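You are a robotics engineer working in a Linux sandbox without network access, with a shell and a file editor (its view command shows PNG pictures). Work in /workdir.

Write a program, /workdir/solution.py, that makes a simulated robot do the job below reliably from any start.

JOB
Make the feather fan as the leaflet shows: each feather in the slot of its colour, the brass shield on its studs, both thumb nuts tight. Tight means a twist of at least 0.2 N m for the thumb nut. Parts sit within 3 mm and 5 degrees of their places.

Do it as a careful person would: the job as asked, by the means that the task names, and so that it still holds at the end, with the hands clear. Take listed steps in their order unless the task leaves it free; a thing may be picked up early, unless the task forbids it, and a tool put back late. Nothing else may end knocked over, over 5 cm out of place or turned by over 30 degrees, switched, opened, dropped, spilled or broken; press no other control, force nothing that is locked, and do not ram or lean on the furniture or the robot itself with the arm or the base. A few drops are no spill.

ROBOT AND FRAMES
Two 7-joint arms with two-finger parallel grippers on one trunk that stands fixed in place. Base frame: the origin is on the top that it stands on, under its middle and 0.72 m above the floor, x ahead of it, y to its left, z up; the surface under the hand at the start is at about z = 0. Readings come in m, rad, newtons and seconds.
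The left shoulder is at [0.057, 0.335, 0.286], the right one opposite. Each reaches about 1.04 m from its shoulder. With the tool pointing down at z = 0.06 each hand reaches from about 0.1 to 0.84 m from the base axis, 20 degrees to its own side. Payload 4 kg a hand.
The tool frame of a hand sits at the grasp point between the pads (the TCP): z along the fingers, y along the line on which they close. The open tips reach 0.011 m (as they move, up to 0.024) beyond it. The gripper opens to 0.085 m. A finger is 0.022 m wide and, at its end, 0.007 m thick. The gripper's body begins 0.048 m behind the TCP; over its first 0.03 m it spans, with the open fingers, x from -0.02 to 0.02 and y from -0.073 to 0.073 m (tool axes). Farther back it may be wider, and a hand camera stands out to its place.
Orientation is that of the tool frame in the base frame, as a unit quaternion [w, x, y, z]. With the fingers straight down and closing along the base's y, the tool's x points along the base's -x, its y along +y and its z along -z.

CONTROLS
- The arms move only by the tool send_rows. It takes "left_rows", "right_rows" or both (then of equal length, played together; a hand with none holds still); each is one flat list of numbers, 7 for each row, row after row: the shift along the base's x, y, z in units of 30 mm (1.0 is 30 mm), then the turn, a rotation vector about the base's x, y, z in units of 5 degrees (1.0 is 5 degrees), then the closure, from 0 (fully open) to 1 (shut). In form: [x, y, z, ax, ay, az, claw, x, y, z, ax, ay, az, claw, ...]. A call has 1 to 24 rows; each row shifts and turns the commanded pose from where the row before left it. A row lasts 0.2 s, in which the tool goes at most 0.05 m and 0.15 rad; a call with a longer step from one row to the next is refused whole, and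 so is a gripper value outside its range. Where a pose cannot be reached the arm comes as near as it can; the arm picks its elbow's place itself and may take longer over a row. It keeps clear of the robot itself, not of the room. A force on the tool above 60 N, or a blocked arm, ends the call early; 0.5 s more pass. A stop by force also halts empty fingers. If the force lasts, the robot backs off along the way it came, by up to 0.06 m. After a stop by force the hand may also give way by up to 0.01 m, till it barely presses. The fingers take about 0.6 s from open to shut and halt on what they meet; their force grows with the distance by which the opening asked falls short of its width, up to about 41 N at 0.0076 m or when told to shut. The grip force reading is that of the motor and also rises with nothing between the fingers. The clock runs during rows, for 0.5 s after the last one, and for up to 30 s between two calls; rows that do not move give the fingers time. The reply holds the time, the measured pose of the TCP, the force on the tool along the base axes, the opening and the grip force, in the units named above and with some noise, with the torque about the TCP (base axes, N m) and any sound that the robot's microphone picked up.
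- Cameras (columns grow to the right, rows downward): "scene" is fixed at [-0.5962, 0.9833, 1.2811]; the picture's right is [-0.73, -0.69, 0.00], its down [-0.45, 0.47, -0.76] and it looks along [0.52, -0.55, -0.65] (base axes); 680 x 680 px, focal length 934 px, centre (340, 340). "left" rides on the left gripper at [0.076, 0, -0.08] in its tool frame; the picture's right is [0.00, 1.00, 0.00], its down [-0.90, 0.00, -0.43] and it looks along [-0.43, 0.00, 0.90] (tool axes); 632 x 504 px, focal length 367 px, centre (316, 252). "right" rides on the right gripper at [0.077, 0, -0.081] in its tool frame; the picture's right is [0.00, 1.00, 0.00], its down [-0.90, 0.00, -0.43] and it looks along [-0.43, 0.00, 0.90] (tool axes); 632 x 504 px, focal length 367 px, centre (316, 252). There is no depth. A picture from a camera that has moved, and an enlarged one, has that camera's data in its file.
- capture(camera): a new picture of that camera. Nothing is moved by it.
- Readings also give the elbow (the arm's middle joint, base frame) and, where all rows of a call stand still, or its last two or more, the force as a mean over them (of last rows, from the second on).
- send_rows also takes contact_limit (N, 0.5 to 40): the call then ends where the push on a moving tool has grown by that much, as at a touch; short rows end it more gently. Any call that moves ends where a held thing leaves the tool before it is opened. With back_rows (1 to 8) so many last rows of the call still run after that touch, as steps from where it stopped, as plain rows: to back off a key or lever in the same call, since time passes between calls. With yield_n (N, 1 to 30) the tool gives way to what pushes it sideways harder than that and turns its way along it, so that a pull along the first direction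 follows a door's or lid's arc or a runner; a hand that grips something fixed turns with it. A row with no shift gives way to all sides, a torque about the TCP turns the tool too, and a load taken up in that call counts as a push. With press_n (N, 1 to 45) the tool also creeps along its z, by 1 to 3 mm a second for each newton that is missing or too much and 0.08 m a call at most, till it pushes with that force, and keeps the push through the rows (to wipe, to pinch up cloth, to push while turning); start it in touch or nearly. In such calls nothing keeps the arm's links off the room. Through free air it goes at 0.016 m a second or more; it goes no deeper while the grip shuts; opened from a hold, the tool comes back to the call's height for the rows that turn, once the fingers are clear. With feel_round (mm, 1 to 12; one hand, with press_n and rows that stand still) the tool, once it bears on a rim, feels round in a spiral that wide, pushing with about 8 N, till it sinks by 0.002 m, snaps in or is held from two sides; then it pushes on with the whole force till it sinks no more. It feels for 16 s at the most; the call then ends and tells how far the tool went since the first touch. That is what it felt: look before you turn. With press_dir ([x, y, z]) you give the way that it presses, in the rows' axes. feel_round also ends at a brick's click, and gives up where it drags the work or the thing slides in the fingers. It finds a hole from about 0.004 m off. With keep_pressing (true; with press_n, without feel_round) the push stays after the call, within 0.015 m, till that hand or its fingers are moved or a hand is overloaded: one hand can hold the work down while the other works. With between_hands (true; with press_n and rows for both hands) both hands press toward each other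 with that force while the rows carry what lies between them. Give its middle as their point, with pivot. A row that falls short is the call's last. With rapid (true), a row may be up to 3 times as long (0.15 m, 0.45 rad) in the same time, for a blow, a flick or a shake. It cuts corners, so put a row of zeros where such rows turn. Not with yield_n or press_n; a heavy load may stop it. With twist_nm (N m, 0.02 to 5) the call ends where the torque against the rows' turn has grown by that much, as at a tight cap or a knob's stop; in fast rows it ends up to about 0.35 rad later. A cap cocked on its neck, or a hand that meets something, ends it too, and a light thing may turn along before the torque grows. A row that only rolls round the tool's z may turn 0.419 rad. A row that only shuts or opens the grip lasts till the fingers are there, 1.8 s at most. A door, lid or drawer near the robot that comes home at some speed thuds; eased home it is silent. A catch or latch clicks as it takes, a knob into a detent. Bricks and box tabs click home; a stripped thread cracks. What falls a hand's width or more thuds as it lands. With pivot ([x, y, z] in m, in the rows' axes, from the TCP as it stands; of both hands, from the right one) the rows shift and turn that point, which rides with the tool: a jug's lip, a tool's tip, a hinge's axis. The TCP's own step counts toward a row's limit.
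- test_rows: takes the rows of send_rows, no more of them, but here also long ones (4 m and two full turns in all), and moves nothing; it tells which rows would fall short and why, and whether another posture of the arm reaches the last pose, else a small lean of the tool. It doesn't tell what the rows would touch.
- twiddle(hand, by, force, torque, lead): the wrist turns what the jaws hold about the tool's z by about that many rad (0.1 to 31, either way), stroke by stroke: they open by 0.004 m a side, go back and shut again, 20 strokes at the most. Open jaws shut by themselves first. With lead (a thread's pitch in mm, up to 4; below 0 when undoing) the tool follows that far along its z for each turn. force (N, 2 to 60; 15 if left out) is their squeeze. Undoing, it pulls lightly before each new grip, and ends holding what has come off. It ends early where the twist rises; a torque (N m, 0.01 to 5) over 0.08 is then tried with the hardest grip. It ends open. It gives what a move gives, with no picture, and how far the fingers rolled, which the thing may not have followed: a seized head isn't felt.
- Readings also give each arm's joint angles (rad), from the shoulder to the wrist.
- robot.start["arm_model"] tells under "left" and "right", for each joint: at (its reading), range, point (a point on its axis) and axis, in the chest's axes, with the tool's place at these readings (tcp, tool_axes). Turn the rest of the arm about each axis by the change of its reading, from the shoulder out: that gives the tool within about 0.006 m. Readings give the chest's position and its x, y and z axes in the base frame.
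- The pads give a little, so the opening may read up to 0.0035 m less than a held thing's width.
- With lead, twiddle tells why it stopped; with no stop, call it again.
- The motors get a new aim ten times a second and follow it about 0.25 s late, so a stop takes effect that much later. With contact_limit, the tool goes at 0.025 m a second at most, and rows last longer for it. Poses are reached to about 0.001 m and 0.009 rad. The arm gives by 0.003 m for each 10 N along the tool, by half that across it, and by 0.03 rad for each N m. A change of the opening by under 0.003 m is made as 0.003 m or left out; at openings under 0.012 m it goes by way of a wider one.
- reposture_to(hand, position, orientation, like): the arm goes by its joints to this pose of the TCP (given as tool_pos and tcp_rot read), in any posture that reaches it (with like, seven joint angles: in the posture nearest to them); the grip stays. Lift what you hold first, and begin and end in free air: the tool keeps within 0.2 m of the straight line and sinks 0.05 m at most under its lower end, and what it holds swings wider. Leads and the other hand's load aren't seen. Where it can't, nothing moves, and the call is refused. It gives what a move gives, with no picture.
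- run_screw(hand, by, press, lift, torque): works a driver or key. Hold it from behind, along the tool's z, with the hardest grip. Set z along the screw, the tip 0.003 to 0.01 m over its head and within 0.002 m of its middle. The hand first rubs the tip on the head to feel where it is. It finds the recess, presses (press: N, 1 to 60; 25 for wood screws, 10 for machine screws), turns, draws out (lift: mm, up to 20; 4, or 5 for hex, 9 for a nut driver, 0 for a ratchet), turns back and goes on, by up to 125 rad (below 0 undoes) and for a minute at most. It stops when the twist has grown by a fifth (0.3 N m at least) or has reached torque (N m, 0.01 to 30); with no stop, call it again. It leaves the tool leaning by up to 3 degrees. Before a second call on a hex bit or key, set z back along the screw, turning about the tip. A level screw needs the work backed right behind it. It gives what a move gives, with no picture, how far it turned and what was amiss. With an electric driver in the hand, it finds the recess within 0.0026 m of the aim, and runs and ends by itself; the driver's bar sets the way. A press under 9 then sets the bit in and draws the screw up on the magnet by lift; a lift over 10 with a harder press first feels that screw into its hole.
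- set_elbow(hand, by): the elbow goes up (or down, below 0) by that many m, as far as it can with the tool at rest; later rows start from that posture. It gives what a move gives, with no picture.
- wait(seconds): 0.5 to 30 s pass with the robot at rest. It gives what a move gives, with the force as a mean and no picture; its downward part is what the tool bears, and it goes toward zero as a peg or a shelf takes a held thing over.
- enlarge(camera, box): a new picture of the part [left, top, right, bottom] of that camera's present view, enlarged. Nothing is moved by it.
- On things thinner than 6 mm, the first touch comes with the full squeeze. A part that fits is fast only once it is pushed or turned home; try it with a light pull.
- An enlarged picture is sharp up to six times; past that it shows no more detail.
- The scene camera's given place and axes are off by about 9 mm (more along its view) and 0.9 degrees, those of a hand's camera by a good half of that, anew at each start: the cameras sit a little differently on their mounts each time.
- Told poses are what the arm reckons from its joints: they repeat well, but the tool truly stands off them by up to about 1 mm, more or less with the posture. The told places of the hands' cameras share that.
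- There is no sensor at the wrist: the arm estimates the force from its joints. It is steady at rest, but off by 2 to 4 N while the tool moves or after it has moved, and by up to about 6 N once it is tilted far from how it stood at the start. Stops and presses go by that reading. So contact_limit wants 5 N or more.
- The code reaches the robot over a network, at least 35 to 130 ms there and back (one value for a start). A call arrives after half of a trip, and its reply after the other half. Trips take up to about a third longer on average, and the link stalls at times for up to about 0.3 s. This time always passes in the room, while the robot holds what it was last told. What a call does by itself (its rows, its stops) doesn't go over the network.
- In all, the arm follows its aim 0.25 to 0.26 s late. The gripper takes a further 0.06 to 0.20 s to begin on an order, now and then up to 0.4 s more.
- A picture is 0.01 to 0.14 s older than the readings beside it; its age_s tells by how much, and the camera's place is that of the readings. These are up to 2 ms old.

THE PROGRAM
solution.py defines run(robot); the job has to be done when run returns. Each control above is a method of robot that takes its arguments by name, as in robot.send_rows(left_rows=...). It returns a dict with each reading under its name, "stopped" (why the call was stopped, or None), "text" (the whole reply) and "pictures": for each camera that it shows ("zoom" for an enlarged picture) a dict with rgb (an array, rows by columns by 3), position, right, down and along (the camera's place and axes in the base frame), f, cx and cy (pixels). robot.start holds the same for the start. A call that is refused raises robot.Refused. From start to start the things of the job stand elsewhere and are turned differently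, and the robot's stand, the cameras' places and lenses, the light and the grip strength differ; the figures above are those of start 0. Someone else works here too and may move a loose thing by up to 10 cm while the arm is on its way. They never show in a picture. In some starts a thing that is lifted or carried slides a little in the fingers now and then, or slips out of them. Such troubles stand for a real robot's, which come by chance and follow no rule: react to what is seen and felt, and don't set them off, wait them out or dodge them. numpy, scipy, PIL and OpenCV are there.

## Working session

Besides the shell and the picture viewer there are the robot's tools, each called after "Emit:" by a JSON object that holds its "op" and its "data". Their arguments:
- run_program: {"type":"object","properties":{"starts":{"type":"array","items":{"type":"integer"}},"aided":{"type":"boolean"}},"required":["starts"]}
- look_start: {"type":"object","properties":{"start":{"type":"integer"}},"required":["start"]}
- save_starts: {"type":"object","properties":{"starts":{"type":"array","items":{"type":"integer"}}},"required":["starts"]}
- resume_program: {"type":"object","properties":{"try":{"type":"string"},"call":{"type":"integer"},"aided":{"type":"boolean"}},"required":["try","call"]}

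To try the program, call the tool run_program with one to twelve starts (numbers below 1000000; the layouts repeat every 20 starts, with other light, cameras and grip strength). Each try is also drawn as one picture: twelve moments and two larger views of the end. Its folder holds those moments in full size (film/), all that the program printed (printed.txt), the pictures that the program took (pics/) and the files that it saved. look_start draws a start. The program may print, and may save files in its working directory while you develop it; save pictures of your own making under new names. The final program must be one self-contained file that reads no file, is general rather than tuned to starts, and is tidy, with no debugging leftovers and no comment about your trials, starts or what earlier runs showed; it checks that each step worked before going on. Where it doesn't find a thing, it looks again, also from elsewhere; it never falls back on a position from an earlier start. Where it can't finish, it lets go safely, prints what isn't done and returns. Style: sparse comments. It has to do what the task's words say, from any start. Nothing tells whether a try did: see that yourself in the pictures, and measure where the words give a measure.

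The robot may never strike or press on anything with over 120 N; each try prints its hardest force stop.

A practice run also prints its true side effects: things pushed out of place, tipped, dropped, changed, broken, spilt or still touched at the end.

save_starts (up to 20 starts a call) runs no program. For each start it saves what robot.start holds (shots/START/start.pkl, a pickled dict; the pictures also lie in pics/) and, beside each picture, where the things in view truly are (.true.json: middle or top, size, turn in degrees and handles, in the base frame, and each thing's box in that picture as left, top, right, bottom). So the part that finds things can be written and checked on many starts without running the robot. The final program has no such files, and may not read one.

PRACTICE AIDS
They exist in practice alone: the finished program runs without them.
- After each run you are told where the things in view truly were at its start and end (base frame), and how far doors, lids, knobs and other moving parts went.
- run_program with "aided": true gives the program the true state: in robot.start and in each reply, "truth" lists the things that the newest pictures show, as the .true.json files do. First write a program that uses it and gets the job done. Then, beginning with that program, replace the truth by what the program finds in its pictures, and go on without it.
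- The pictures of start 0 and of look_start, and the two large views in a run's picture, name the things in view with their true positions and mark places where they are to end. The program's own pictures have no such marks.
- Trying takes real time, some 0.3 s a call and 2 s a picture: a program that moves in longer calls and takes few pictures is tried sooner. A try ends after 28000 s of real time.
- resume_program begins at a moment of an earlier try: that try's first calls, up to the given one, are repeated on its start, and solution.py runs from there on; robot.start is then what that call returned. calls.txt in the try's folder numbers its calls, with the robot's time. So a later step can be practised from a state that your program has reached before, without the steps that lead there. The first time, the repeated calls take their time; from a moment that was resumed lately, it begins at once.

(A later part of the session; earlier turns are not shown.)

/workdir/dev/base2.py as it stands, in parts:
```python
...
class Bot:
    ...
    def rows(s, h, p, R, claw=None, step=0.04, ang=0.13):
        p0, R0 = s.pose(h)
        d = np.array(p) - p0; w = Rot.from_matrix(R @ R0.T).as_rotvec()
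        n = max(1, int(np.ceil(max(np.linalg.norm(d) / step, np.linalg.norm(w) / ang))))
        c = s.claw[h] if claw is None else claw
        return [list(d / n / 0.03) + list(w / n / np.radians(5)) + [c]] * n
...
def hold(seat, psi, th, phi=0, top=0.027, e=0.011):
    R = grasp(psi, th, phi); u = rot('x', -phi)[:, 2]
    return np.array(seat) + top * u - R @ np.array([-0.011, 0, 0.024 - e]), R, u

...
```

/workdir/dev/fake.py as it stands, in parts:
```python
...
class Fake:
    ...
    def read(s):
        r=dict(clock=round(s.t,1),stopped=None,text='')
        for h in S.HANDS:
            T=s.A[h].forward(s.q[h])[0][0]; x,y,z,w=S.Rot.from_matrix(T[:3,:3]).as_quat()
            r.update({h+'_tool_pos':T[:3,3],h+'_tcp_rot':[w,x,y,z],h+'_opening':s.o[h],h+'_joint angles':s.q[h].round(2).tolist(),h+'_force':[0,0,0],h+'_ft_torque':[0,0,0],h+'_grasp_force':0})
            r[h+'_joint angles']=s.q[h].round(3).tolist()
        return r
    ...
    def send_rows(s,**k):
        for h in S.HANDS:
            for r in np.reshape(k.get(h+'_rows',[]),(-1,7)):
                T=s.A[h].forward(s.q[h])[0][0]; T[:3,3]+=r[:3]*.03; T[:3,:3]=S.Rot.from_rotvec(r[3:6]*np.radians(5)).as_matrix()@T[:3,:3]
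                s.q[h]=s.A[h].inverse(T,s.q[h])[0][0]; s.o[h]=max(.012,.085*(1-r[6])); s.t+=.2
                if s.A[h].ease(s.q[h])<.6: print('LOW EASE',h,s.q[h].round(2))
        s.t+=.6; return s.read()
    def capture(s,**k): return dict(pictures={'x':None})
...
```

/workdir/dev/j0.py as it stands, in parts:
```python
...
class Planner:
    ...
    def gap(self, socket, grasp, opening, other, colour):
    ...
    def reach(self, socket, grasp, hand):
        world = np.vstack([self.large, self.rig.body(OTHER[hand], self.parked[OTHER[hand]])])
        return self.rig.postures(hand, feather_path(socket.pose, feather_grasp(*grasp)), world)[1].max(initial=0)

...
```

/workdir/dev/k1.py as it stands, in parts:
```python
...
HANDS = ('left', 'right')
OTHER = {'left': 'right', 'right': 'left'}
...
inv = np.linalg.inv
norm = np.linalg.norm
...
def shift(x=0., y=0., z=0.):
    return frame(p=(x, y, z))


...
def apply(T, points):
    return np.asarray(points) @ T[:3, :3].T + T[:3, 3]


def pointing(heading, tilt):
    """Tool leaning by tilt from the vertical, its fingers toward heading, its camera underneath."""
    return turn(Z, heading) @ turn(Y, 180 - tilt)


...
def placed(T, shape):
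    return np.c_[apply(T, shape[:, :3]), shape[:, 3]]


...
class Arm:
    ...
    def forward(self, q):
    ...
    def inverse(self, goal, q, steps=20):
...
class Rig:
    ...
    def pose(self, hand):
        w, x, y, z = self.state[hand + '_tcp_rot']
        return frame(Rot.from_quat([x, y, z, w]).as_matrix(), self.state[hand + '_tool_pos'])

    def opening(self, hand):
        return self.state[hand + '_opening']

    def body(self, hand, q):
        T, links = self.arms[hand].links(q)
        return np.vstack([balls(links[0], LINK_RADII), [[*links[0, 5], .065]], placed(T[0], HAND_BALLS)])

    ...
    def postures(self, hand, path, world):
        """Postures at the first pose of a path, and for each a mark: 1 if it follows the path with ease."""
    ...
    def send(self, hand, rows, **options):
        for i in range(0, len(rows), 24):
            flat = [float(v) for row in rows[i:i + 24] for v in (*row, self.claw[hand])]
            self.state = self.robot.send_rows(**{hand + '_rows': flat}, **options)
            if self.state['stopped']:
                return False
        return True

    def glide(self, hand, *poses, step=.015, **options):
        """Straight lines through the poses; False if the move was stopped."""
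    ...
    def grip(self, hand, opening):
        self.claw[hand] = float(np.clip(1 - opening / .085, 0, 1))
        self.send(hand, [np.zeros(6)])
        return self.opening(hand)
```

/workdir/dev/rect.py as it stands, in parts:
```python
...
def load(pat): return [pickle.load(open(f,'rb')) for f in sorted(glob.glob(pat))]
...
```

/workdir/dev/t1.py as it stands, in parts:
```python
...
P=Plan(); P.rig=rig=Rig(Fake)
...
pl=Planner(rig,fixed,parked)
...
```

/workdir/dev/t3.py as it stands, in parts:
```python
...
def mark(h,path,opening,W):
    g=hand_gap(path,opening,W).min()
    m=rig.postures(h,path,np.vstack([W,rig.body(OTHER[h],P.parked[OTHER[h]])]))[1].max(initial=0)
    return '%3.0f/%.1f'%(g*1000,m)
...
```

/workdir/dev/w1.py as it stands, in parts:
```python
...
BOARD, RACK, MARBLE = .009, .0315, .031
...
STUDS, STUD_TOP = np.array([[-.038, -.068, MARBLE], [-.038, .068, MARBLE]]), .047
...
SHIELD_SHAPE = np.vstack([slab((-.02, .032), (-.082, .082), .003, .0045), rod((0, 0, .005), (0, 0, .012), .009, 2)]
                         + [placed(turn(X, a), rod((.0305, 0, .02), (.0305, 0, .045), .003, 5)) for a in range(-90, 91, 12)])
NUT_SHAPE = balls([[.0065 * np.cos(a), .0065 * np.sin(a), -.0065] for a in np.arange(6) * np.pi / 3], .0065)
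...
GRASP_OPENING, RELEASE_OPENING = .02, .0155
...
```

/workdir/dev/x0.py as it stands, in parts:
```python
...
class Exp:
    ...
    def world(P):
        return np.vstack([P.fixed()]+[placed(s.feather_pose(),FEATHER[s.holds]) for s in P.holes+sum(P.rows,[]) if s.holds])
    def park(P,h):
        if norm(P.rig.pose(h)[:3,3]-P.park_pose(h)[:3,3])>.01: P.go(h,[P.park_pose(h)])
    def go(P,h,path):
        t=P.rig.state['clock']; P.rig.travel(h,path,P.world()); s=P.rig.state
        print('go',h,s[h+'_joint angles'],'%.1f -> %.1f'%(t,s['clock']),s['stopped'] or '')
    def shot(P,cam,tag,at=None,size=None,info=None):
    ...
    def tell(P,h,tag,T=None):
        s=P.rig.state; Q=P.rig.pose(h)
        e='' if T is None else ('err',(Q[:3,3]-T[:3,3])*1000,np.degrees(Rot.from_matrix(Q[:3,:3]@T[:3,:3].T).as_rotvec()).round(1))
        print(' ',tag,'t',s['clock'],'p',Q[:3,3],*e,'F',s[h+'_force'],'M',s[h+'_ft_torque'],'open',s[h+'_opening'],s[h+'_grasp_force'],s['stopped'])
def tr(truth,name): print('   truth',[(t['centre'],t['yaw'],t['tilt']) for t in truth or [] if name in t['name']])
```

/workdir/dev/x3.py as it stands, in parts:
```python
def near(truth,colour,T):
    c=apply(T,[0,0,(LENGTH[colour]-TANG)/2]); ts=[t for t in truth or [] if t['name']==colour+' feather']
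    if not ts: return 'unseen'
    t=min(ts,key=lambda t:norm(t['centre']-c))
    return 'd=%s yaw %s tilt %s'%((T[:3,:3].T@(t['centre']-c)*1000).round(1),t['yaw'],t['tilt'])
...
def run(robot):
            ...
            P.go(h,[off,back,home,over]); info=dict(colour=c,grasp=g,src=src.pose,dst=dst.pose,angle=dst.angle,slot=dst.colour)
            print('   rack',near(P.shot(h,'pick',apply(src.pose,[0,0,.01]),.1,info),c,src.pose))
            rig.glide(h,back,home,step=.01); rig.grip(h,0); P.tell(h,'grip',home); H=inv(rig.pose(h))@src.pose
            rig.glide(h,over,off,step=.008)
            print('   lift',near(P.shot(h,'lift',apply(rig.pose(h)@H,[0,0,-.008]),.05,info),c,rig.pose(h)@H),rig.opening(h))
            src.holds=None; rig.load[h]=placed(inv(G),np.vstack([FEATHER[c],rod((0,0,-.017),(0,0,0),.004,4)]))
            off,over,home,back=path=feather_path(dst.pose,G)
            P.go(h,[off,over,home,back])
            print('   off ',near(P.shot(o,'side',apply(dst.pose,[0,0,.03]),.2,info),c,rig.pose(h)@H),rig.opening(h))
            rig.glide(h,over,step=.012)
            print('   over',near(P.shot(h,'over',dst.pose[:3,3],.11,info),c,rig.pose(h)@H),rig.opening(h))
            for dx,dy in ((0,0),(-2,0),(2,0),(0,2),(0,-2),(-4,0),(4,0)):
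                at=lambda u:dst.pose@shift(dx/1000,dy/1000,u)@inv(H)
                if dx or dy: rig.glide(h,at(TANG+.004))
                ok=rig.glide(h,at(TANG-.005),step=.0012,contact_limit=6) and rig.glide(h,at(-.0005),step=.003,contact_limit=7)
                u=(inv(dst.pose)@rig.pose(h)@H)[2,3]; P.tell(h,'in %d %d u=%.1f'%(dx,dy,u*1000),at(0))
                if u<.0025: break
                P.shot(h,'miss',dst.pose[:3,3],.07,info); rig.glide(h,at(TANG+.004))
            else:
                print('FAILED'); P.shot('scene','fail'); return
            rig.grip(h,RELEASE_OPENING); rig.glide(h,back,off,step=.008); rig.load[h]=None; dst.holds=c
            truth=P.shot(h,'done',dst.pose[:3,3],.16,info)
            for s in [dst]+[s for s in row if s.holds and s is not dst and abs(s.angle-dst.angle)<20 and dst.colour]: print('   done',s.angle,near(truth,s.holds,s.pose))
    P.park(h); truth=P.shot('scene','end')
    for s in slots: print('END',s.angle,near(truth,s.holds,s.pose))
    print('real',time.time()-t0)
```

```bash
cd /workdir/dev; cat > t5.py <<'E'
exec(open('t1.py').read().split("if __name__")[0])
# for each slot and grasp: gap to fixed, to own vane, neighbours, reach of either hand
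HD=(-135,-105,-75,-45,-15,15,45,75,105,135,165,195)
for ri,row in enumerate(P.rows):
  for i,s in enumerate(row):
    if s.angle<0 and 0: continue
    print('slot',s.angle,s.colour)
    for hd in HD:
      out=''
      for t in (22,25,30,35,40,45,50):
        g=(hd,t); o=RELEASE_OPENING
        f=min(pl.gap(s,g,o,None,None),pl.gap(s,g,0,s,s.colour))
        if ri: f=min([f]+[pl.gap(s,g,o,k,k.colour) for k in P.rows[0]])
        if f<0: continue
        lo=min([.03]+[pl.gap(s,g,o,k,k.colour) for k in row[:i]]); hi=min([.03]+[pl.gap(s,g,o,k,k.colour) for k in row[i+1:]])
        L,R=[pl.reach(s,g,h) for h in HANDS]
        if max(L,R)>.2: out+='  t%d[%.0f|%.0f,%.0f|L%.1f R%.1f]'%(t,f*1000,lo*1000,hi*1000,L,R)
      if out: print('  ',hd,out)
E
python t5.py
```

```text
[-0.793  0.285  0.086  1.507 -0.299  1.691 -0.676]
[-0.792  0.286  0.087  1.507 -0.299  1.691 -0.676]
slot -40 red
   -135   t35[4|30,-12|L1.0 R1.0]  t40[5|30,-11|L1.0 R1.0]  t45[4|30,-10|L1.0 R1.0]  t50[3|30,-9|L1.0 R1.0]
   -105   t35[1|30,-23|L1.0 R1.0]  t40[4|30,-23|L1.0 R1.0]  t45[3|30,-23|L1.0 R1.0]  t50[2|30,-21|L1.0 R1.0]
   -75   t35[1|30,-23|L1.0 R1.0]  t40[3|30,-23|L1.0 R1.0]  t45[2|30,-23|L1.0 R1.0]  t50[2|30,-21|L1.0 R1.0]
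   -45   t35[4|30,-12|L1.0 R1.0]  t40[3|30,-11|L1.0 R1.0]  t45[2|30,-10|L1.0 R1.0]  t50[1|30,-9|L1.0 R1.0]
   -15   t30[6|30,-3|L1.0 R0.0]  t35[4|30,-4|L1.0 R0.0]  t40[3|30,-4|L1.0 R0.0]  t45[3|30,-4|L1.0 R0.0]  t50[2|30,-5|L1.0 R0.2]
   15   t30[6|30,-1|L1.0 R0.0]  t35[4|30,-1|L0.3 R0.0]
   165   t30[6|30,-1|L0.0 R1.0]  t35[6|30,-1|L0.0 R1.0]  t40[4|30,-1|L0.0 R0.2]
   195   t30[6|30,-3|L0.0 R1.0]  t35[6|30,-4|L0.0 R1.0]  t40[4|30,-4|L0.0 R1.0]  t45[3|30,-4|L0.0 R1.0]
slot -24 green
   -135   t35[4|8,-10|L1.0 R1.0]  t40[4|8,-9|L1.0 R1.0]  t45[3|7,-9|L1.0 R0.7]  t50[2|7,-9|L1.0 R0.2]
   -105   t35[1|14,-23|L1.0 R1.0]  t40[4|13,-20|L1.0 R1.0]  t45[3|13,-20|L1.0 R1.0]  t50[3|13,-20|L1.0 R0.8]
   -75   t35[1|14,-23|L1.0 R1.0]  t40[4|13,-20|L1.0 R1.0]  t45[2|13,-20|L1.0 R1.0]  t50[2|13,-20|L1.0 R1.0]
   -45   t35[4|8,-10|L1.0 R1.0]  t40[3|8,-9|L1.0 R1.0]  t45[3|7,-9|L0.9 R1.0]  t50[2|7,-9|L0.0 R1.0]
   -15   t30[6|3,-3|L1.0 R1.0]  t35[4|3,-4|L1.0 R1.0]  t40[3|3,-4|L1.0 R1.0]  t45[2|3,-4|L1.0 R1.0]  t50[2|3,-5|L1.0 R1.0]
   15   t30[6|-1,-1|L1.0 R0.2]  t35[4|-1,-1|L1.0 R0.0]  t40[3|-1,-1|L1.0 R0.0]  t45[2|-2,-1|L1.0 R0.0]  t50[3|-2,-1|L1.0 R0.0]
   45   t35[4|-14,5|L1.0 R0.0]  t40[3|-10,5|L1.0 R0.0]  t45[3|-9,4|L0.8 R0.0]
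   75   t35[1|-26,11|L0.4 R0.3]
   105   t35[1|-26,11|L0.0 R1.0]  t40[4|-25,10|L0.0 R1.0]  t45[3|-23,10|L0.0 R1.0]  t50[3|-19,4|L0.0 R1.0]
   135   t35[4|-14,5|L0.0 R1.0]  t40[5|-10,5|L0.0 R1.0]  t45[3|-9,4|L0.0 R1.0]  t50[3|-8,4|L0.0 R1.0]
   165   t30[6|-1,-1|L0.0 R1.0]  t35[6|-1,-1|L0.0 R1.0]  t40[4|-1,-1|L0.0 R1.0]  t45[3|-2,-1|L0.0 R0.6]
   195   t30[6|3,-3|L0.9 R1.0]  t35[6|3,-4|L0.7 R1.0]  t40[4|3,-4|L0.5 R1.0]  t45[3|3,-4|L0.3 R1.0]  t50[2|3,-5|L0.2 R0.6]
slot -8 brown
   -135   t35[4|8,-14|L1.0 R0.0]  t40[5|8,-10|L1.0 R0.0]  t45[3|7,-9|L1.0 R0.0]  t50[2|7,-8|L1.0 R0.0]
   -105   t35[1|14,-26|L1.0 R0.4]  t40[4|13,-25|L1.0 R0.0]  t45[3|13,-23|L1.0 R0.0]  t50[2|13,-20|L1.0 R0.0]
   -75   t35[1|14,-26|L1.0 R1.0]  t40[4|13,-25|L1.0 R1.0]  t45[3|13,-23|L0.5 R0.8]  t50[2|13,-20|L0.0 R0.4]
   -45   t35[4|8,-14|L0.2 R1.0]  t40[3|8,-10|L0.0 R1.0]  t45[2|7,-9|L0.0 R1.0]  t50[2|7,-8|L0.0 R1.0]
   -15   t30[6|3,-1|L1.0 R1.0]  t35[5|3,-1|L1.0 R1.0]  t40[3|3,-1|L0.7 R1.0]  t45[2|3,-2|L0.2 R1.0]  t50[2|3,-2|L0.0 R1.0]
   15   t30[6|-1,3|L1.0 R1.0]  t35[5|-1,3|L1.0 R1.0]  t40[4|-1,3|L1.0 R1.0]  t45[3|-2,3|L1.0 R1.0]  t50[2|-2,3|L1.0 R1.0]
   45   t35[4|-14,8|L1.0 R1.0]  t40[3|-10,8|L1.0 R0.2]  t45[2|-9,7|L1.0 R0.0]  t50[1|-8,7|L1.0 R0.0]
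   75   t35[1|-26,14|L1.0 R1.0]  t40[3|-25,13|L1.0 R1.0]  t45[3|-23,13|L1.0 R0.6]  t50[2|-20,13|L1.0 R0.0]
   105   t35[1|-26,14|L0.6 R1.0]  t40[4|-25,13|L0.3 R1.0]  t45[3|-23,13|L0.0 R1.0]  t50[2|-20,13|L0.0 R1.0]
   135   t35[4|-14,8|L0.2 R1.0]  t40[5|-10,8|L0.0 R1.0]  t45[4|-9,7|L0.0 R1.0]  t50[3|-8,7|L0.0 R1.0]
   165   t30[6|-1,3|L0.9 R1.0]  t35[6|-1,3|L0.6 R1.0]  t40[4|-1,3|L0.2 R1.0]  t45[3|-2,3|L0.0 R1.0]  t50[2|-2,3|L0.0 R0.3]
   195   t30[6|3,-1|L1.0 R1.0]  t35[6|3,-1|L1.0 R0.7]  t40[4|3,-1|L1.0 R0.3]  t45[3|3,-2|L1.0 R0.0]  t50[2|3,-2|L0.8 R0.0]
slot 8 brown
   -135   t35[4|8,-14|L1.0 R0.0]  t40[5|8,-10|L1.0 R0.0]  t45[4|7,-9|L1.0 R0.0]  t50[3|7,-8|L1.0 R0.0]
   -105   t35[1|14,-26|L1.0 R0.0]  t40[4|13,-25|L1.0 R0.0]  t45[3|13,-23|L1.0 R0.0]  t50[2|13,-20|L1.0 R0.0]
   -75   t35[1|14,-26|L0.5 R0.0]  t40[3|13,-25|L0.3 R0.0]
   -45   t35[4|8,-14|L0.0 R1.0]
   -15   t30[6|3,-1|L0.0 R1.0]  t35[5|3,-1|L0.0 R1.0]  t40[4|3,-1|L0.0 R1.0]  t45[3|3,-2|L0.0 R1.0]  t50[2|3,-2|L0.0 R1.0]
   15   t30[6|-1,3|L1.0 R1.0]  t35[5|-1,3|L1.0 R1.0]  t40[3|-1,3|L1.0 R1.0]  t45[2|-2,3|L1.0 R1.0]  t50[2|-2,3|L1.0 R1.0]
   45   t35[4|-14,8|L1.0 R1.0]  t40[3|-10,8|L1.0 R1.0]  t45[2|-9,7|L1.0 R1.0]  t50[2|-8,7|L1.0 R1.0]
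   75   t35[1|-26,14|L1.0 R1.0]  t40[4|-25,13|L1.0 R1.0]  t45[3|-23,13|L1.0 R1.0]  t50[2|-20,13|L1.0 R1.0]
   105   t35[1|-26,14|L1.0 R1.0]  t40[4|-25,13|L1.0 R1.0]  t45[3|-23,13|L1.0 R1.0]  t50[2|-20,13|L0.9 R1.0]
   135   t35[4|-14,8|L1.0 R1.0]  t40[5|-10,8|L0.9 R1.0]  t45[3|-9,7|L0.5 R1.0]  t50[2|-8,7|L0.2 R1.0]
   165   t30[6|-1,3|L1.0 R1.0]  t35[6|-1,3|L1.0 R0.9]  t40[4|-1,3|L1.0 R0.7]  t45[3|-2,3|L0.7 R0.5]  t50[2|-2,3|L0.3 R0.2]
   195   t30[6|3,-1|L1.0 R0.0]  t35[6|3,-1|L1.0 R0.0]  t40[4|3,-1|L1.0 R0.0]  t45[3|3,-2|L1.0 R0.0]  t50[2|3,-2|L0.3 R0.0]
slot 24 green
   -135   t35[4|5,-14|L1.0 R0.0]  t40[5|5,-10|L1.0 R0.0]  t45[3|4,-9|L1.0 R0.0]  t50[3|4,-8|L1.0 R0.0]
   -105   t35[1|11,-26|L1.0 R0.0]  t40[4|10,-25|L1.0 R0.0]  t45[1|10,-23|L1.0 R0.0]
   -75   t35[1|11,-26|L0.7 R0.0]  t40[3|10,-25|L0.7 R0.0]
   15   t30[6|-3,3|L0.0 R1.0]  t35[4|-4,3|L0.0 R1.0]  t40[3|-4,3|L0.0 R1.0]  t45[2|-4,3|L0.0 R1.0]  t50[2|-5,3|L0.0 R1.0]
   45   t35[4|-10,8|L1.0 R1.0]  t40[3|-9,8|L1.0 R1.0]  t45[3|-9,7|L1.0 R1.0]  t50[2|-9,7|L1.0 R1.0]
   75   t35[1|-23,14|L1.0 R1.0]  t40[4|-20,13|L1.0 R1.0]  t45[2|-20,13|L1.0 R1.0]  t50[2|-20,13|L1.0 R1.0]
   105   t35[1|-23,14|L1.0 R1.0]  t40[4|-20,13|L1.0 R1.0]  t45[3|-20,13|L1.0 R1.0]  t50[3|-20,13|L1.0 R1.0]
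   135   t35[4|-10,8|L1.0 R1.0]  t40[4|-9,8|L1.0 R1.0]  t45[3|-9,7|L1.0 R1.0]  t50[2|-9,7|L1.0 R1.0]
   165   t30[6|-3,3|L1.0 R0.0]  t35[6|-4,3|L1.0 R0.0]  t40[4|-4,3|L1.0 R0.0]  t45[3|-4,3|L1.0 R0.0]  t50[2|-5,3|L0.8 R0.0]
   195   t30[6|-1,-1|L1.0 R0.0]  t35[6|-1,-1|L1.0 R0.0]  t40[4|-1,-1|L1.0 R0.0]  t45[3|-1,-2|L0.7 R0.0]
slot 40 red
   45   t35[4|-12,30|L0.0 R1.0]  t40[3|-11,30|L0.0 R1.0]  t45[2|-10,30|L0.0 R1.0]  t50[1|-9,30|L0.0 R1.0]
   75   t35[1|-23,30|L1.0 R1.0]  t40[3|-23,30|L1.0 R1.0]  t45[2|-23,30|L1.0 R1.0]  t50[2|-21,30|L1.0 R1.0]
   105   t35[1|-23,30|L1.0 R1.0]  t40[4|-23,30|L1.0 R1.0]  t45[3|-23,30|L1.0 R1.0]  t50[2|-21,30|L1.0 R1.0]
   135   t35[4|-12,30|L1.0 R0.0]  t40[5|-11,30|L1.0 R0.0]  t45[4|-10,30|L1.0 R0.0]  t50[3|-9,30|L1.0 R0.4]
   165   t30[6|-3,30|L1.0 R0.0]  t35[6|-4,30|L1.0 R0.0]  t40[4|-4,30|L1.0 R0.0]  t45[3|-4,30|L1.0 R0.0]
   195   t30[6|-1,30|L1.0 R0.0]  t35[6|-1,30|L1.0 R0.0]
slot -32 yellow
   -45   t35[2|30,-10|L1.0 R1.0]  t40[5|30,-10|L1.0 R1.0]  t45[3|30,-10|L1.0 R1.0]  t50[3|30,-9|L1.0 R1.0]
   -15   t22[1|30,-4|L1.0 R1.0]  t25[3|30,-4|L1.0 R0.9]  t30[6|30,-4|L1.0 R0.9]  t35[6|30,-4|L1.0 R0.9]  t40[4|30,-4|L1.0 R1.0]  t45[3|30,-4|L1.0 R1.0]  t50[2|30,-5|L1.0 R1.0]
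   15   t22[1|30,-0|L1.0 R0.0]  t25[3|30,-0|L1.0 R0.0]  t30[6|30,-1|L1.0 R0.0]  t35[6|30,-1|L1.0 R0.0]  t40[4|30,-1|L1.0 R0.0]  t45[3|30,-1|L1.0 R0.0]  t50[2|30,-1|L1.0 R0.0]
slot -16 blue
   -45   t35[2|8,-10|L0.9 R1.0]  t40[4|8,-10|L0.2 R1.0]  t45[3|7,-8|L0.0 R1.0]  t50[2|7,-8|L0.0 R1.0]
   -15   t22[1|3,-3|L1.0 R1.0]  t25[3|3,-3|L1.0 R1.0]  t30[6|3,-2|L1.0 R1.0]  t35[5|3,-2|L1.0 R1.0]  t40[4|3,-2|L1.0 R1.0]  t45[3|3,-3|L1.0 R1.0]  t50[2|3,-3|L0.8 R1.0]
   15   t22[1|-4,1|L1.0 R1.0]  t25[3|-3,1|L1.0 R1.0]  t30[6|-1,1|L1.0 R1.0]  t35[6|-1,1|L1.0 R1.0]  t40[4|-1,1|L1.0 R0.7]  t45[3|-2,1|L1.0 R0.4]  t50[2|-2,1|L1.0 R0.3]
   45   t35[2|-11,7|L1.0 R0.0]  t40[5|-9,6|L1.0 R0.0]  t45[4|-8,6|L1.0 R0.0]  t50[3|-8,5|L0.6 R0.0]
slot 0 white
   -45   t35[2|8,-11|L0.0 R1.0]  t40[5|8,-9|L0.0 R0.7]
   -15   t22[1|3,-4|L1.0 R1.0]  t25[3|3,-3|L0.8 R1.0]  t30[6|3,-1|L0.3 R1.0]  t35[5|3,-1|L0.0 R1.0]  t40[4|3,-1|L0.0 R1.0]  t45[3|3,-2|L0.0 R1.0]  t50[2|3,-2|L0.0 R1.0]
   15   t22[1|-4,3|L1.0 R1.0]  t25[3|-3,3|L1.0 R1.0]  t30[6|-1,3|L1.0 R1.0]  t35[5|-1,3|L1.0 R1.0]  t40[4|-1,3|L1.0 R1.0]  t45[3|-2,3|L1.0 R1.0]  t50[2|-2,3|L1.0 R1.0]
   45   t35[2|-11,8|L1.0 R1.0]  t40[5|-9,8|L1.0 R1.0]  t45[4|-8,7|L1.0 R0.6]  t50[2|-8,7|L1.0 R0.0]
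slot 16 blue
   -15   t22[1|1,-4|L0.0 R1.0]  t25[3|1,-3|L0.0 R1.0]  t30[6|1,-1|L0.0 R0.4]
   15   t22[1|-3,3|L0.3 R1.0]  t25[3|-3,3|L0.1 R1.0]  t30[6|-2,3|L0.0 R1.0]  t35[5|-2,3|L0.0 R1.0]  t40[4|-2,3|L0.0 R1.0]  t45[3|-3,3|L0.0 R1.0]  t50[2|-3,3|L0.0 R1.0]
   45   t35[2|-10,8|L1.0 R1.0]  t40[4|-10,8|L1.0 R1.0]  t45[3|-8,7|L1.0 R1.0]  t50[2|-8,7|L1.0 R1.0]
slot 32 yellow
   15   t45[3|-4,30|L0.0 R0.5]  t50[2|-5,30|L0.0 R1.0]
   45   t35[2|-10,30|L0.0 R1.0]  t40[5|-10,30|L0.2 R1.0]  t45[3|-10,30|L0.4 R1.0]  t50[3|-9,30|L0.7 R1.0]
```

```bash
cd /workdir/dev; grep -E "turned|touch|twist" ../runs/014_start3/printed.txt | cut -c1-260 | head -20
python - <<'E'
s=open('x3.py').read()
s=s.replace("""            print('   off ',near(P.shot(o,'side',apply(dst.pose,[0,0,.03]),.2,info),c,rig.pose(h)@H),rig.opening(h))
            rig.glide(h,over,step=.012)
""","""            print('   off ',near(P.shot(h,'off',dst.pose[:3,3],.2,info),c,rig.pose(h)@H),rig.opening(h))
            rig.glide(h,over,step=.012); P.shot(o,'side',apply(dst.pose,[0,0,.03]),.14,info)
""")
s=s.replace("print('FAILED'); P.shot('scene','fail'); return","print('FAILED'); P.shot('scene','fail'); P.shot(o,'fail'); P.shot(h,'fail'); return")
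s=s.replace("""    P.park(h); truth=P.shot('scene','end')
    for s in slots: print('END',s.angle,near(truth,s.holds,s.pose))
    print('real',time.time()-t0)
""","""    truth=P.shot('scene','end')
    for s in slots: print('END',s.angle,near(truth,s.holds,s.pose))
    print('real',time.time()-t0)
    rest(P,robot)
    truth=P.shot('scene','end')
    for s in slots: print('END',s.angle,near(truth,s.holds,s.pose))
    print('real',time.time()-t0)
""")
s=s.replace("'stopped']","'stopped']")
s+='''
def where(truth,name,near):
    ts=[t for t in truth or [] if name in t['name']]
    return min(ts,key=lambda t:norm(t['centre']-near)) if ts else None
def rest(P,robot):
    rig=P.rig; var=int(abs(robot.start['left_joint angles'][0])*1000)%4; print('variant',var)
    P.park('right'); rig.grip('right',.085); h='left'
    G=shift(z=.009)@pointing(-30,8)@shift(z=-.0235)
    S=P.shield; path=[shift(.04,.05,.1)@S@G,shift(z=.035)@S@G,S@G]
    P.go(h,path); rig.grip(h,.06); tr(P.shot(h,'shield_off'),'shield'); P.shot(h,'shield_offz',S[:3,3],.22); rig.grip(h,.04)
    rig.glide(h,path[1]); tr(P.shot(h,'shield_near',S[:3,3],.2),'shield'); rig.glide(h,path[2],contact_limit=8); P.tell(h,'at',S@G)
    rig.grip(h,0); P.tell(h,'gripped',S@G); tr(P.shot(h,'shield_grip'),'shield')
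    if rig.opening(h)<.012: return
    rig.glide(h,path[1],path[0]); P.tell(h,'lifted'); tr(P.shot(h,'shield_lift'),'shield')
    P.shield=None; rig.load[h]=placed(inv(G),SHIELD_SHAPE)
    S=P.foot@shift(-.032,0,MARBLE); path=[shift(-.03,0,.07)@S@G,shift(z=.021)@S@G,S@G]
    P.go(h,path); tr(P.shot(h,'shield_off2'),'shield')
    rig.glide(h,path[1]); P.tell(h,'hover',path[1]); tr(P.shot(h,'shield_hover'),'shield'); P.shot('right','shield_side',S[:3,3],.2)
    rig.glide(h,shift(z=.011)@S@G,step=.001,contact_limit=6); P.tell(h,'entered',S@G)
    rig.glide(h,S@G,step=.002,contact_limit=6); P.tell(h,'down',S@G); P.shot(h,'shield_down')
    if norm(rig.pose(h)[:3,3]-(S@G)[:3,3])>.004:
        rig.send(h,[np.zeros(6)]*2,press_n=8,feel_round=4,press_dir=[0,0,-1]); print(rig.state['text'][:300]); P.tell(h,'felt',S@G)
        if norm(rig.pose(h)[:3,3]-(S@G)[:3,3])>.005: return
    rig.grip(h,.04); rig.glide(h,path[0]); rig.load[h]=None; P.shield=S; tr(P.shot(h,'shield_done'),'shield')
    P.park('left'); rig.grip('left',.085); h='right'
    for k in (0,1):
        N=P.nuts[k]; hold=lambda hd:shift(z=-.0075)@pointing(hd,8)@shift(z=-.023); G=hold(30)
        path=[shift(.01,-.05,.09)@N@G,shift(z=.03)@N@G,N@G]
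        P.go(h,path); rig.grip(h,.05); tr(P.shot(h,'nut_off',N[:3,3],.2),'nut')
        rig.glide(h,path[1]); tr(P.shot(h,'nut_near',N[:3,3],.08),'nut'); rig.glide(h,path[2]); P.tell(h,'at',N@G)
        rig.grip(h,0); P.tell(h,'gripped',N@G); tr(P.shot(h,'nut_grip',N[:3,3],.08),'nut')
        if rig.opening(h)<.012: return
        rig.glide(h,path[1],path[0]); P.nuts[k]=None; rig.load[h]=placed(inv(G),NUT_SHAPE)
        N=P.foot@shift(*STUDS[k][:2],STUD_TOP+.013); path=[shift(-.01,0,.03)@N@G,shift(z=.003)@N@G,N@G]
        P.go(h,path+[N@hold(a) for a in (40,0,-40)]); P.shot(h,'nut_off2',N[:3,3],.12)
        rig.glide(h,shift(.0015*(var%2),.0015*(var%2)*k)@path[1]); P.tell(h,'hover',path[1]); tr(P.shot(h,'nut_hover',N[:3,3],.08),'nut'); P.shot('left','nut_side',N[:3,3],.05)
        rig.send(h,[np.zeros(6)]*2,press_n=8,feel_round=4,press_dir=[0,0,-1]); print(rig.state['text'][:300]); P.tell(h,'felt',N@G)
        tr(P.shot('left','nut_side',N[:3,3],.05),'nut')
        if rig.pose(h)[2,3]>(N@G)[2,3]-.004: return
        C=rig.pose(h)@inv(G)
        rig.glide(h,*[C@hold(a) for a in range(23,-41,-7)]); P.tell(h,'first')
        rig.grip(h,.034); C=shift(z=.0475-C[2,3])@C
        rig.glide(h,*[C@hold(a) for a in range(-40,41,20)]); P.tell(h,'back',C@hold(40))
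        n=6 if var>1 else 10; shut=1-.0235/.085; wide=1-.034/.085
        def rows(here,steps):
            out=[]
            for T,c in steps:
                out+=[*((T[:3,3]-here[:3,3])/.03),*(Rot.from_matrix(T[:3,:3]@here[:3,:3].T).as_rotvec()/np.radians(5)),c]; here=T
            return [float(v) for v in out]
        for i in range(45):
            A=np.linspace(40,-40,n+1)
            rig.glide(h,C@hold(40)) if norm(rig.pose(h)[:3,3]-(C@hold(40))[:3,3])>.0012 else None
            here=rig.pose(h); st=[(here,shut)]+[(C@hold(a),shut) for a in A[1:]]
            rig.state=robot.send_rows(right_rows=rows(here,st),twist_nm=.3,**(dict(rapid=True) if var>1 else {})); rig.claw[h]=shut
            P.tell(h,'stroke %d'%i,C@hold(-40))
            if rig.state['stopped']:
                rig.send(h,[np.zeros(6)]*3); P.tell(h,'still'); tr(P.shot('left','nut_side',N[:3,3],.05),'nut')
            here=rig.pose(h); a=np.degrees(np.arctan2(-here[0,1],here[1,1])); stopped=rig.state['stopped']
            st=[(here,wide)]+[(C@hold(b),wide) for b in np.linspace(a,40,6)[1:]]
            rig.state=robot.send_rows(right_rows=rows(here,st),rapid=True); rig.claw[h]=wide
            if stopped:
                P.tell(h,'open',C@hold(40))
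                if i>20: break
        for i in range(2):
            rig.grip(h,0); rig.send(h,[np.zeros(6)]*3); P.tell(h,'hard')
            rig.glide(h,*[C@hold(a) for a in np.arange(39,20,-1.)],twist_nm=.35); P.tell(h,'tight',C@hold(40)); rig.send(h,[np.zeros(6)]*3); P.tell(h,'still')
            rig.grip(h,.034); rig.send(h,[np.zeros(6)]*3); P.tell(h,'free'); rig.glide(h,C@hold(40))
        rig.glide(h,path[0]); rig.load[h]=None; tr(P.shot(h,'nut_done',N[:3,3],.08),'nut'); P.shot('left','nut_end',N[:3,3],.05)
    P.park(h)
'''
open('x4.py','w').write(s)
s=open('x0.py').read()
s=s.replace("s[h+'_grasp_force'],s['stopped'])","s[h+'_grasp_force'],(s['stopped'] or '')[:70])")
open('x0.py','w').write(s)
s=open('fake.py').read()
s=s.replace("s.t+=.6; return s.read()","""s.t+=.6
        if k.get('feel_round'):
            T=s.A[h].forward(s.q[h])[0][0]; T[2,3]-=.0105; s.q[h]=s.A[h].inverse(T,s.q[h])[0][0]
        return s.read()""")
open('fake.py','w').write(s)
E
cat k1.py w1.py j0.py x0.py x4.py > ../solution.py; time python fake.py 1 2>&1 | grep -v "^  " | tail -80
```

```text
  touch t 73.1 p [0.2714 0.0163 0.0692] err [-0.6  0.3 -5.3] [-0.2  0.3  0.1] F [-0.3, 0.3, 0.5] M [0.0, 0.05, 0.1] open 0.0255 16.6 None
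stopped: the twist at the wrist rose to the torque asked for
  touch t 300.2 p [0.2706 0.1528 0.0734] err [-0.3575 -0.5981 -1.0685] [-0.  -0.2 -0.1] F [-0.7, -0.2, 1.4] M [0.01, 0.07, 0.17] open 0.0255 17.2 stopped in row 9 (right hand): the force on the tool changed by as much as was asked; the commanded pose now lies 
  turned t 303.0 p [0.2702 0.1548 0.074 ] F [-0.8, 0.8, 3.4] M [-0.09, 0.14, 0.0] open 0.0255 16.9 None
  turned t 310.9 p [0.2703 0.1532 0.0735] F [0.6, -0.4, 1.0] M [-0.39, -0.05, 0.01] open 0.026 16.7 None
  turned t 317.8 p [0.2702 0.1535 0.0736] F [3.4, 0.1, 0.6] M [-0.1, 0.17, 0.11] open 0.026 17.0 None
LOW EASE right [ 1.52  0.6   0.61  2.11 -0.59  0.47  3.06]
LOW EASE right [ 1.41  0.57  0.48  2.13 -0.54  0.41  3.32]
LOW EASE right [ 1.41  0.57  0.48  2.13 -0.54  0.41  3.32]
LOW EASE right [ 1.47  0.59  0.55  2.12 -0.57  0.44  3.19]
LOW EASE right [ 1.53  0.61  0.61  2.11 -0.59  0.47  3.06]
LOW EASE right [ 1.58  0.63  0.67  2.1  -0.61  0.5   2.94]
LOW EASE right [ 1.63  0.66  0.75  2.08 -0.65  0.55  2.82]
LOW EASE right [ 1.54  0.61  0.63  2.11 -0.61  0.47  3.08]
LOW EASE right [ 1.42  0.57  0.5   2.13 -0.57  0.42  3.34]
LOW EASE right [ 1.42  0.57  0.5   2.13 -0.57  0.42  3.34]
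LOW EASE right [ 1.42  0.57  0.5   2.13 -0.57  0.42  3.34]
LOW EASE right [ 1.42  0.57  0.5   2.13 -0.57  0.42  3.34]
LOW EASE right [ 1.42  0.57  0.5   2.13 -0.57  0.42  3.34]
LOW EASE right [ 1.43  0.58  0.51  2.13 -0.57  0.42  3.33]
LOW EASE right [ 1.44  0.58  0.52  2.13 -0.57  0.43  3.31]
LOW EASE right [ 1.44  0.58  0.53  2.13 -0.58  0.43  3.3 ]
LOW EASE right [ 1.45  0.58  0.53  2.12 -0.58  0.43  3.28]
LOW EASE right [ 1.46  0.58  0.54  2.12 -0.58  0.43  3.26]
LOW EASE right [ 1.47  0.59  0.55  2.12 -0.59  0.44  3.25]
LOW EASE right [ 1.47  0.59  0.56  2.12 -0.59  0.44  3.23]
LOW EASE right [ 1.48  0.59  0.57  2.12 -0.59  0.44  3.22]
LOW EASE right [ 1.49  0.59  0.57  2.12 -0.6   0.45  3.2 ]
LOW EASE right [ 1.5   0.59  0.58  2.12 -0.6   0.45  3.18]
LOW EASE right [ 1.5   0.6   0.59  2.12 -0.6   0.45  3.17]
LOW EASE right [ 1.51  0.6   0.6   2.12 -0.6   0.46  3.15]
LOW EASE right [ 1.52  0.6   0.61  2.12 -0.61  0.46  3.14]
LOW EASE right [ 1.52  0.6   0.61  2.11 -0.61  0.46  3.12]
LOW EASE right [ 1.53  0.61  0.62  2.11 -0.61  0.47  3.1 ]
LOW EASE right [ 1.54  0.61  0.63  2.11 -0.62  0.47  3.09]
LOW EASE right [ 1.54  0.61  0.64  2.11 -0.62  0.48  3.07]
LOW EASE right [ 1.55  0.61  0.65  2.11 -0.62  0.48  3.06]
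LOW EASE right [ 1.56  0.62  0.65  2.11 -0.62  0.48  3.04]
LOW EASE right [ 1.56  0.62  0.65  2.11 -0.62  0.48  3.04]
LOW EASE right [ 1.56  0.62  0.65  2.11 -0.62  0.48  3.04]
LOW EASE right [ 1.56  0.62  0.65  2.11 -0.62  0.48  3.04]
LOW EASE right [ 1.56  0.62  0.65  2.11 -0.62  0.48  3.04]
LOW EASE right [ 1.56  0.62  0.65  2.11 -0.62  0.48  3.04]
LOW EASE right [ 1.56  0.62  0.65  2.11 -0.62  0.48  3.04]
LOW EASE right [ 1.56  0.62  0.65  2.11 -0.62  0.48  3.04]
LOW EASE right [ 1.52  0.6   0.6   2.12 -0.61  0.46  3.14]
LOW EASE right [ 1.47  0.59  0.55  2.12 -0.59  0.44  3.24]
LOW EASE right [ 1.42  0.57  0.5   2.13 -0.57  0.42  3.34]
LOW EASE right [ 1.42  0.57  0.5   2.13 -0.57  0.42  3.34]
LOW EASE right [ 1.42  0.57  0.5   2.13 -0.57  0.42  3.34]
LOW EASE right [ 1.42  0.57  0.5   2.13 -0.57  0.42  3.34]
LOW EASE right [ 1.42  0.57  0.5   2.13 -0.57  0.42  3.34]
LOW EASE right [ 1.43  0.58  0.51  2.13 -0.57  0.42  3.33]
LOW EASE right [ 1.44  0.58  0.52  2.13 -0.57  0.43  3.31]
LOW EASE right [ 1.44  0.58  0.53  2.13 -0.58  0.43  3.3 ]
LOW EASE right [ 1.45  0.58  0.53  2.12 -0.58  0.43  3.28]
LOW EASE right [ 1.46  0.58  0.54  2.12 -0.58  0.43  3.26]
LOW EASE right [ 1.47  0.59  0.55  2.12 -0.59  0.44  3.25]
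LOW EASE right [ 1.47  0.59  0.56  2.12 -0.59  0.44  3.23]
LOW EASE right [ 1.48  0.59  0.57  2.12 -0.59  0.44  3.22]
LOW EASE right [ 1.49  0.59  0.58  2.12 -0.6   0.45  3.2 ]
LOW EASE right [ 1.5   0.59  0.58  2.12 -0.6   0.45  3.18]
LOW EASE right [ 1.5   0.6   0.59  2.12 -0.6   0.45  3.17]
LOW EASE right [ 1.51  0.6   0.6   2.12 -0.61  0.46  3.15]
LOW EASE right [ 1.52  0.6   0.61  2.12 -0.61  0.46  3.14]
LOW EASE right [ 1.52  0.6   0.62  2.11 -0.61  0.46  3.12]
LOW EASE right [ 1.53  0.61  0.62  2.11 -0.61  0.47  3.1 ]
LOW EASE right [ 1.54  0.61  0.63  2.11 -0.62  0.47  3.09]
LOW EASE right [ 1.55  0.61  0.64  2.11 -0.62  0.48  3.07]
LOW EASE right [ 1.55  0.62  0.65  2.11 -0.62  0.48  3.06]
LOW EASE right [ 1.56  0.62  0.65  2.11 -0.63  0.48  3.04]
LOW EASE right [ 1.56  0.62  0.65  2.11 -0.63  0.48  3.04]
LOW EASE right [ 1.56  0.62  0.65  2.11 -0.63  0.48  3.04]
LOW EASE right [ 1.56  0.62  0.65  2.11 -0.63  0.48  3.04]
LOW EASE right [ 1.56  0.62  0.65  2.11 -0.63  0.48  3.04]
LOW EASE right [ 1.56  0.62  0.65  2.11 -0.63  0.48  3.04]
LOW EASE right [ 1.56  0.62  0.65  2.11 -0.63  0.48  3.04]
LOW EASE right [ 1.56  0.62  0.65  2.11 -0.63  0.48  3.04]
LOW EASE right [ 1.52  0.6   0.61  2.12 -0.61  0.46  3.14]
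LOW EASE right [ 1.47  0.59  0.55  2.12 -0.59  0.44  3.24]
LOW EASE right [ 1.42  0.57  0.5   2.13 -0.57  0.42  3.35]
LOW EASE right [ 1.49  0.55  0.58  2.12 -0.55  0.47  3.26]
LOW EASE right [ 1.56  0.53  0.64  2.11 -0.52  0.52  3.16]
LOW EASE right [ 1.63  0.51  0.71  2.1  -0.49  0.57  3.07]
Traceback (most recent call last):
solution.Failed: the right arm finds no way to [0.22 0.29 0.13]
real	1m8.873s
user	0m56.671s
sys	0m11.833s
```

```bash
cd /workdir/dev; cat > t6.py <<'E'
exec(open('t3.py').read().split("S=P.shield")[0])
print(rig.arms['left'].low,rig.arms['left'].high,rig.arms['right'].low,rig.arms['right'].high)
P.shield=P.foot@shift(-.032,0,MARBLE); N=P.nuts; P.nuts=[]; W=P.world()
for tilt in (8,14):
  G=lambda hd:shift(z=-.0075)@pointing(hd,tilt)@shift(z=-.023)
  for h in HANDS:
    for k in (0,1):
        T=P.foot@shift(*STUDS[k][:2],MARBLE+.016); s=''
        for hd in range(-60,61,10): s+=' '+mark(h,[T@G(hd)],.034,W)
        print(tilt,h,k,s)
        for a,b in ((40,-40),(45,-25),(50,-10),(25,-45),(10,-50)):
            q,m=rig.postures(h,[T@G(x) for x in np.linspace(a,b,5)],np.vstack([W,rig.body(OTHER[h],P.parked[OTHER[h]])]))
            if len(q): print('    ',a,b,m.max().round(2),q[m.argmax()].round(2))
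    for k in (0,1):
        print('  pick',h,k,[mark(h,[shift(z=.03)@N[k]@G(hd),N[k]@G(hd)],.04,W) for hd in range(-180,180,30)])
E
python t6.py
```

```text
[-3.0543 -2.1991 -3.0543  0.0349 -3.0543 -2.042  -3.0543] [3.0543 2.1991 3.0543 2.5307 3.0543 2.042  3.0543] [-3.0543 -2.1991 -3.0543  0.0349 -3.0543 -2.042  -3.0543] [3.0543 2.1991 3.0543 2.5307 3.0543 2.042  3.0543]
8 left 0   -2/1.0   2/1.0   4/1.0   4/1.0   4/1.0   4/1.0   4/1.0   4/1.0   5/1.0   5/1.0   5/1.0   3/1.0  -2/1.0
     40 -40 1.0 [ 0.69  0.66 -0.58  2.03 -2.39 -0.74 -2.49]
     45 -25 1.0 [ 0.72  0.65 -0.52  2.02 -2.45 -0.73 -2.51]
     50 -10 1.0 [ 0.77  0.64 -0.46  2.01 -2.52 -0.71 -2.53]
     25 -45 1.0 [ 0.58  0.7  -0.75  2.06 -2.22 -0.78 -2.39]
     10 -50 1.0 [ 0.46  0.77 -0.93  2.1  -2.06 -0.85 -2.28]
8 left 1   -2/0.3   3/0.3   5/0.3   5/0.3   5/0.3   4/0.4   4/0.6   4/0.7   4/0.9   4/1.0   4/1.0   2/1.0  -2/1.0
     40 -40 0.26 [-0.    1.12 -1.5   2.37  1.31  1.35  0.13]
     45 -25 0.3 [-0.    1.14 -1.51  2.36  1.3   1.37  0.06]
     50 -10 0.44 [-0.    1.15 -1.52  2.35  1.29  1.39 -0.02]
     25 -45 0.27 [-0.01  1.01 -1.42  2.41  1.33  1.2   0.4 ]
     10 -50 0.27 [-0.03  0.96 -1.38  2.44  1.37  1.11  0.65]
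  pick left 0 ['  4/0.0', '  4/0.0', '  4/0.0', '  4/0.0', '  4/0.0', '  4/0.0', '  4/0.0', '  4/0.0', '  4/0.0', '  4/0.0', '  4/0.0', '  4/0.0']
  pick left 1 ['  4/0.0', '  4/0.0', '  4/0.0', '  4/0.0', '  4/0.0', '  4/0.0', '  4/0.0', '  4/0.0', '  4/0.0', '  4/0.0', '  4/0.0', '  4/0.0']
8 right 0   -2/1.0   2/1.0   4/1.0   4/1.0   4/1.0   4/1.0   4/1.0   4/1.0   5/1.0   5/1.0   5/1.0   3/1.0  -2/1.0
     40 -40 1.0 [ 1.04  0.54 -0.02  2.12  0.17  0.36  2.62]
     45 -25 1.0 [ 0.66  0.61 -0.54  2.11  0.8   0.49  2.11]
     50 -10 1.0 [ 0.62  0.62 -0.58  2.11  0.82  0.49  2.19]
     25 -45 1.0 [ 0.99  0.55 -0.13  2.09  0.39  0.42  2.13]
     10 -50 1.0 [ 1.45  0.59  0.47  2.08 -0.34  0.46  2.56]
8 right 1   -2/1.0   3/1.0   5/1.0   5/1.0   5/1.0   4/1.0   4/1.0   4/1.0   4/1.0   4/1.0   4/1.0   2/1.0  -2/1.0
     40 -40 1.0 [-2.62 -1.09  1.94  1.72  1.26  1.15  1.72]
     45 -25 1.0 [-2.64 -1.12  1.89  1.73  1.29  1.18  1.8 ]
     50 -10 1.0 [ 0.8   0.82 -0.63  1.69  0.77  0.75  2.21]
     25 -45 1.0 [-2.56 -1.02  2.07  1.69  1.17  1.09  1.51]
     10 -50 1.0 [-2.48 -0.97  2.19  1.65  1.06  1.05  1.32]
  pick right 0 ['  4/1.0', '  4/1.0', '  4/1.0', '  4/1.0', '  4/0.9', '  4/0.4', '  4/1.0', '  4/1.0', '  4/1.0', '  4/1.0', '  4/1.0', '  4/1.0']
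  pick right 1 ['  4/1.0', '  4/0.0', '  4/0.0', '  4/0.0', '  4/0.0', '  4/0.0', '  4/0.0', '  4/0.0', '  4/1.0', '  4/1.0', '  4/1.0', '  4/1.0']
14 left 0    2/1.0   3/1.0   3/1.0   3/1.0   3/1.0   3/1.0   3/1.0   3/1.0   4/1.0   5/1.0   5/1.0   5/1.0   2/1.0
     40 -40 1.0 [ 1.63  0.67  0.64  2.03 -0.25  0.61  1.57]
     45 -25 1.0 [ 1.72  0.73  0.81  2.02 -0.43  0.69  1.66]
     50 -10 1.0 [ 1.6   0.68  0.63  1.99 -0.25  0.68  1.41]
     25 -45 1.0 [ 0.42  1.1  -1.33  2.06  1.32  1.39  0.33]
     10 -50 1.0 [ 0.39  1.09 -1.34  2.13 -1.76 -1.35 -2.61]
14 left 1    2/0.0   5/0.0   5/0.0   5/0.0   4/0.0   3/0.0   3/0.0   3/0.3   3/0.6   3/1.0   3/1.0   3/1.0   2/1.0
  pick left 0 ['  3/0.4', '  3/0.0', '  3/0.0', '  3/0.0', '  3/0.0', '  3/0.0', '  3/0.0', '  3/0.0', '  3/0.0', '  3/0.0', '  3/0.0', '  3/0.4']
  pick left 1 ['  3/0.0', '  3/0.0', '  3/0.0', '  3/0.0', '  3/0.0', '  3/0.0', '  3/0.0', '  3/0.0', '  3/0.0', '  3/0.0', '  3/0.0', '  3/0.0']
14 right 0    2/1.0   3/1.0   3/1.0   3/1.0   3/1.0   3/1.0   3/1.0   3/1.0   4/1.0   5/1.0   5/1.0   5/1.0   2/1.0
     40 -40 1.0 [ 0.44  0.76 -0.96  2.2   1.38  0.72  1.45]
     45 -25 1.0 [ 0.4   0.78 -0.99  2.21 -1.74 -0.72 -1.61]
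     50 -10 1.0 [ 0.35  0.82 -1.05  2.21 -1.71 -0.76 -1.52]
     25 -45 1.0 [ 1.4   0.54  0.34  2.2  -0.09  0.24  2.54]
     10 -50 1.0 [ 1.48  0.57  0.4   2.15 -0.03  0.32  2.19]
14 right 1    2/1.0   5/1.0   5/1.0   5/1.0   4/1.0   3/1.0   3/1.0   3/1.0   3/1.0   3/1.0   3/1.0   3/1.0   2/1.0
     40 -40 1.0 [-2.61 -1.05  1.97  1.83  1.39  1.09  1.57]
     45 -25 1.0 [-2.65 -1.09  1.92  1.84  1.42  1.11  1.65]
     50 -10 1.0 [ 0.9   0.74 -0.47  1.81  0.81  0.55  2.11]
     25 -45 1.0 [-2.51 -0.97  2.12  1.78  1.28  1.03  1.36]
     10 -50 1.0 [-2.41 -0.92  2.26  1.72  1.15  1.01  1.19]
  pick right 0 ['  3/1.0', '  3/1.0', '  3/1.0', '  3/1.0', '  3/0.0', '  3/0.0', '  3/0.0', '  3/1.0', '  3/1.0', '  3/1.0', '  3/1.0', '  3/1.0']
  pick right 1 ['  3/0.8', '  3/0.0', '  3/0.0', '  3/0.0', '  3/0.0', '  3/0.0', '  3/0.0', '  3/0.0', '  3/1.0', '  3/1.0', '  3/1.0', '  3/1.0']
```

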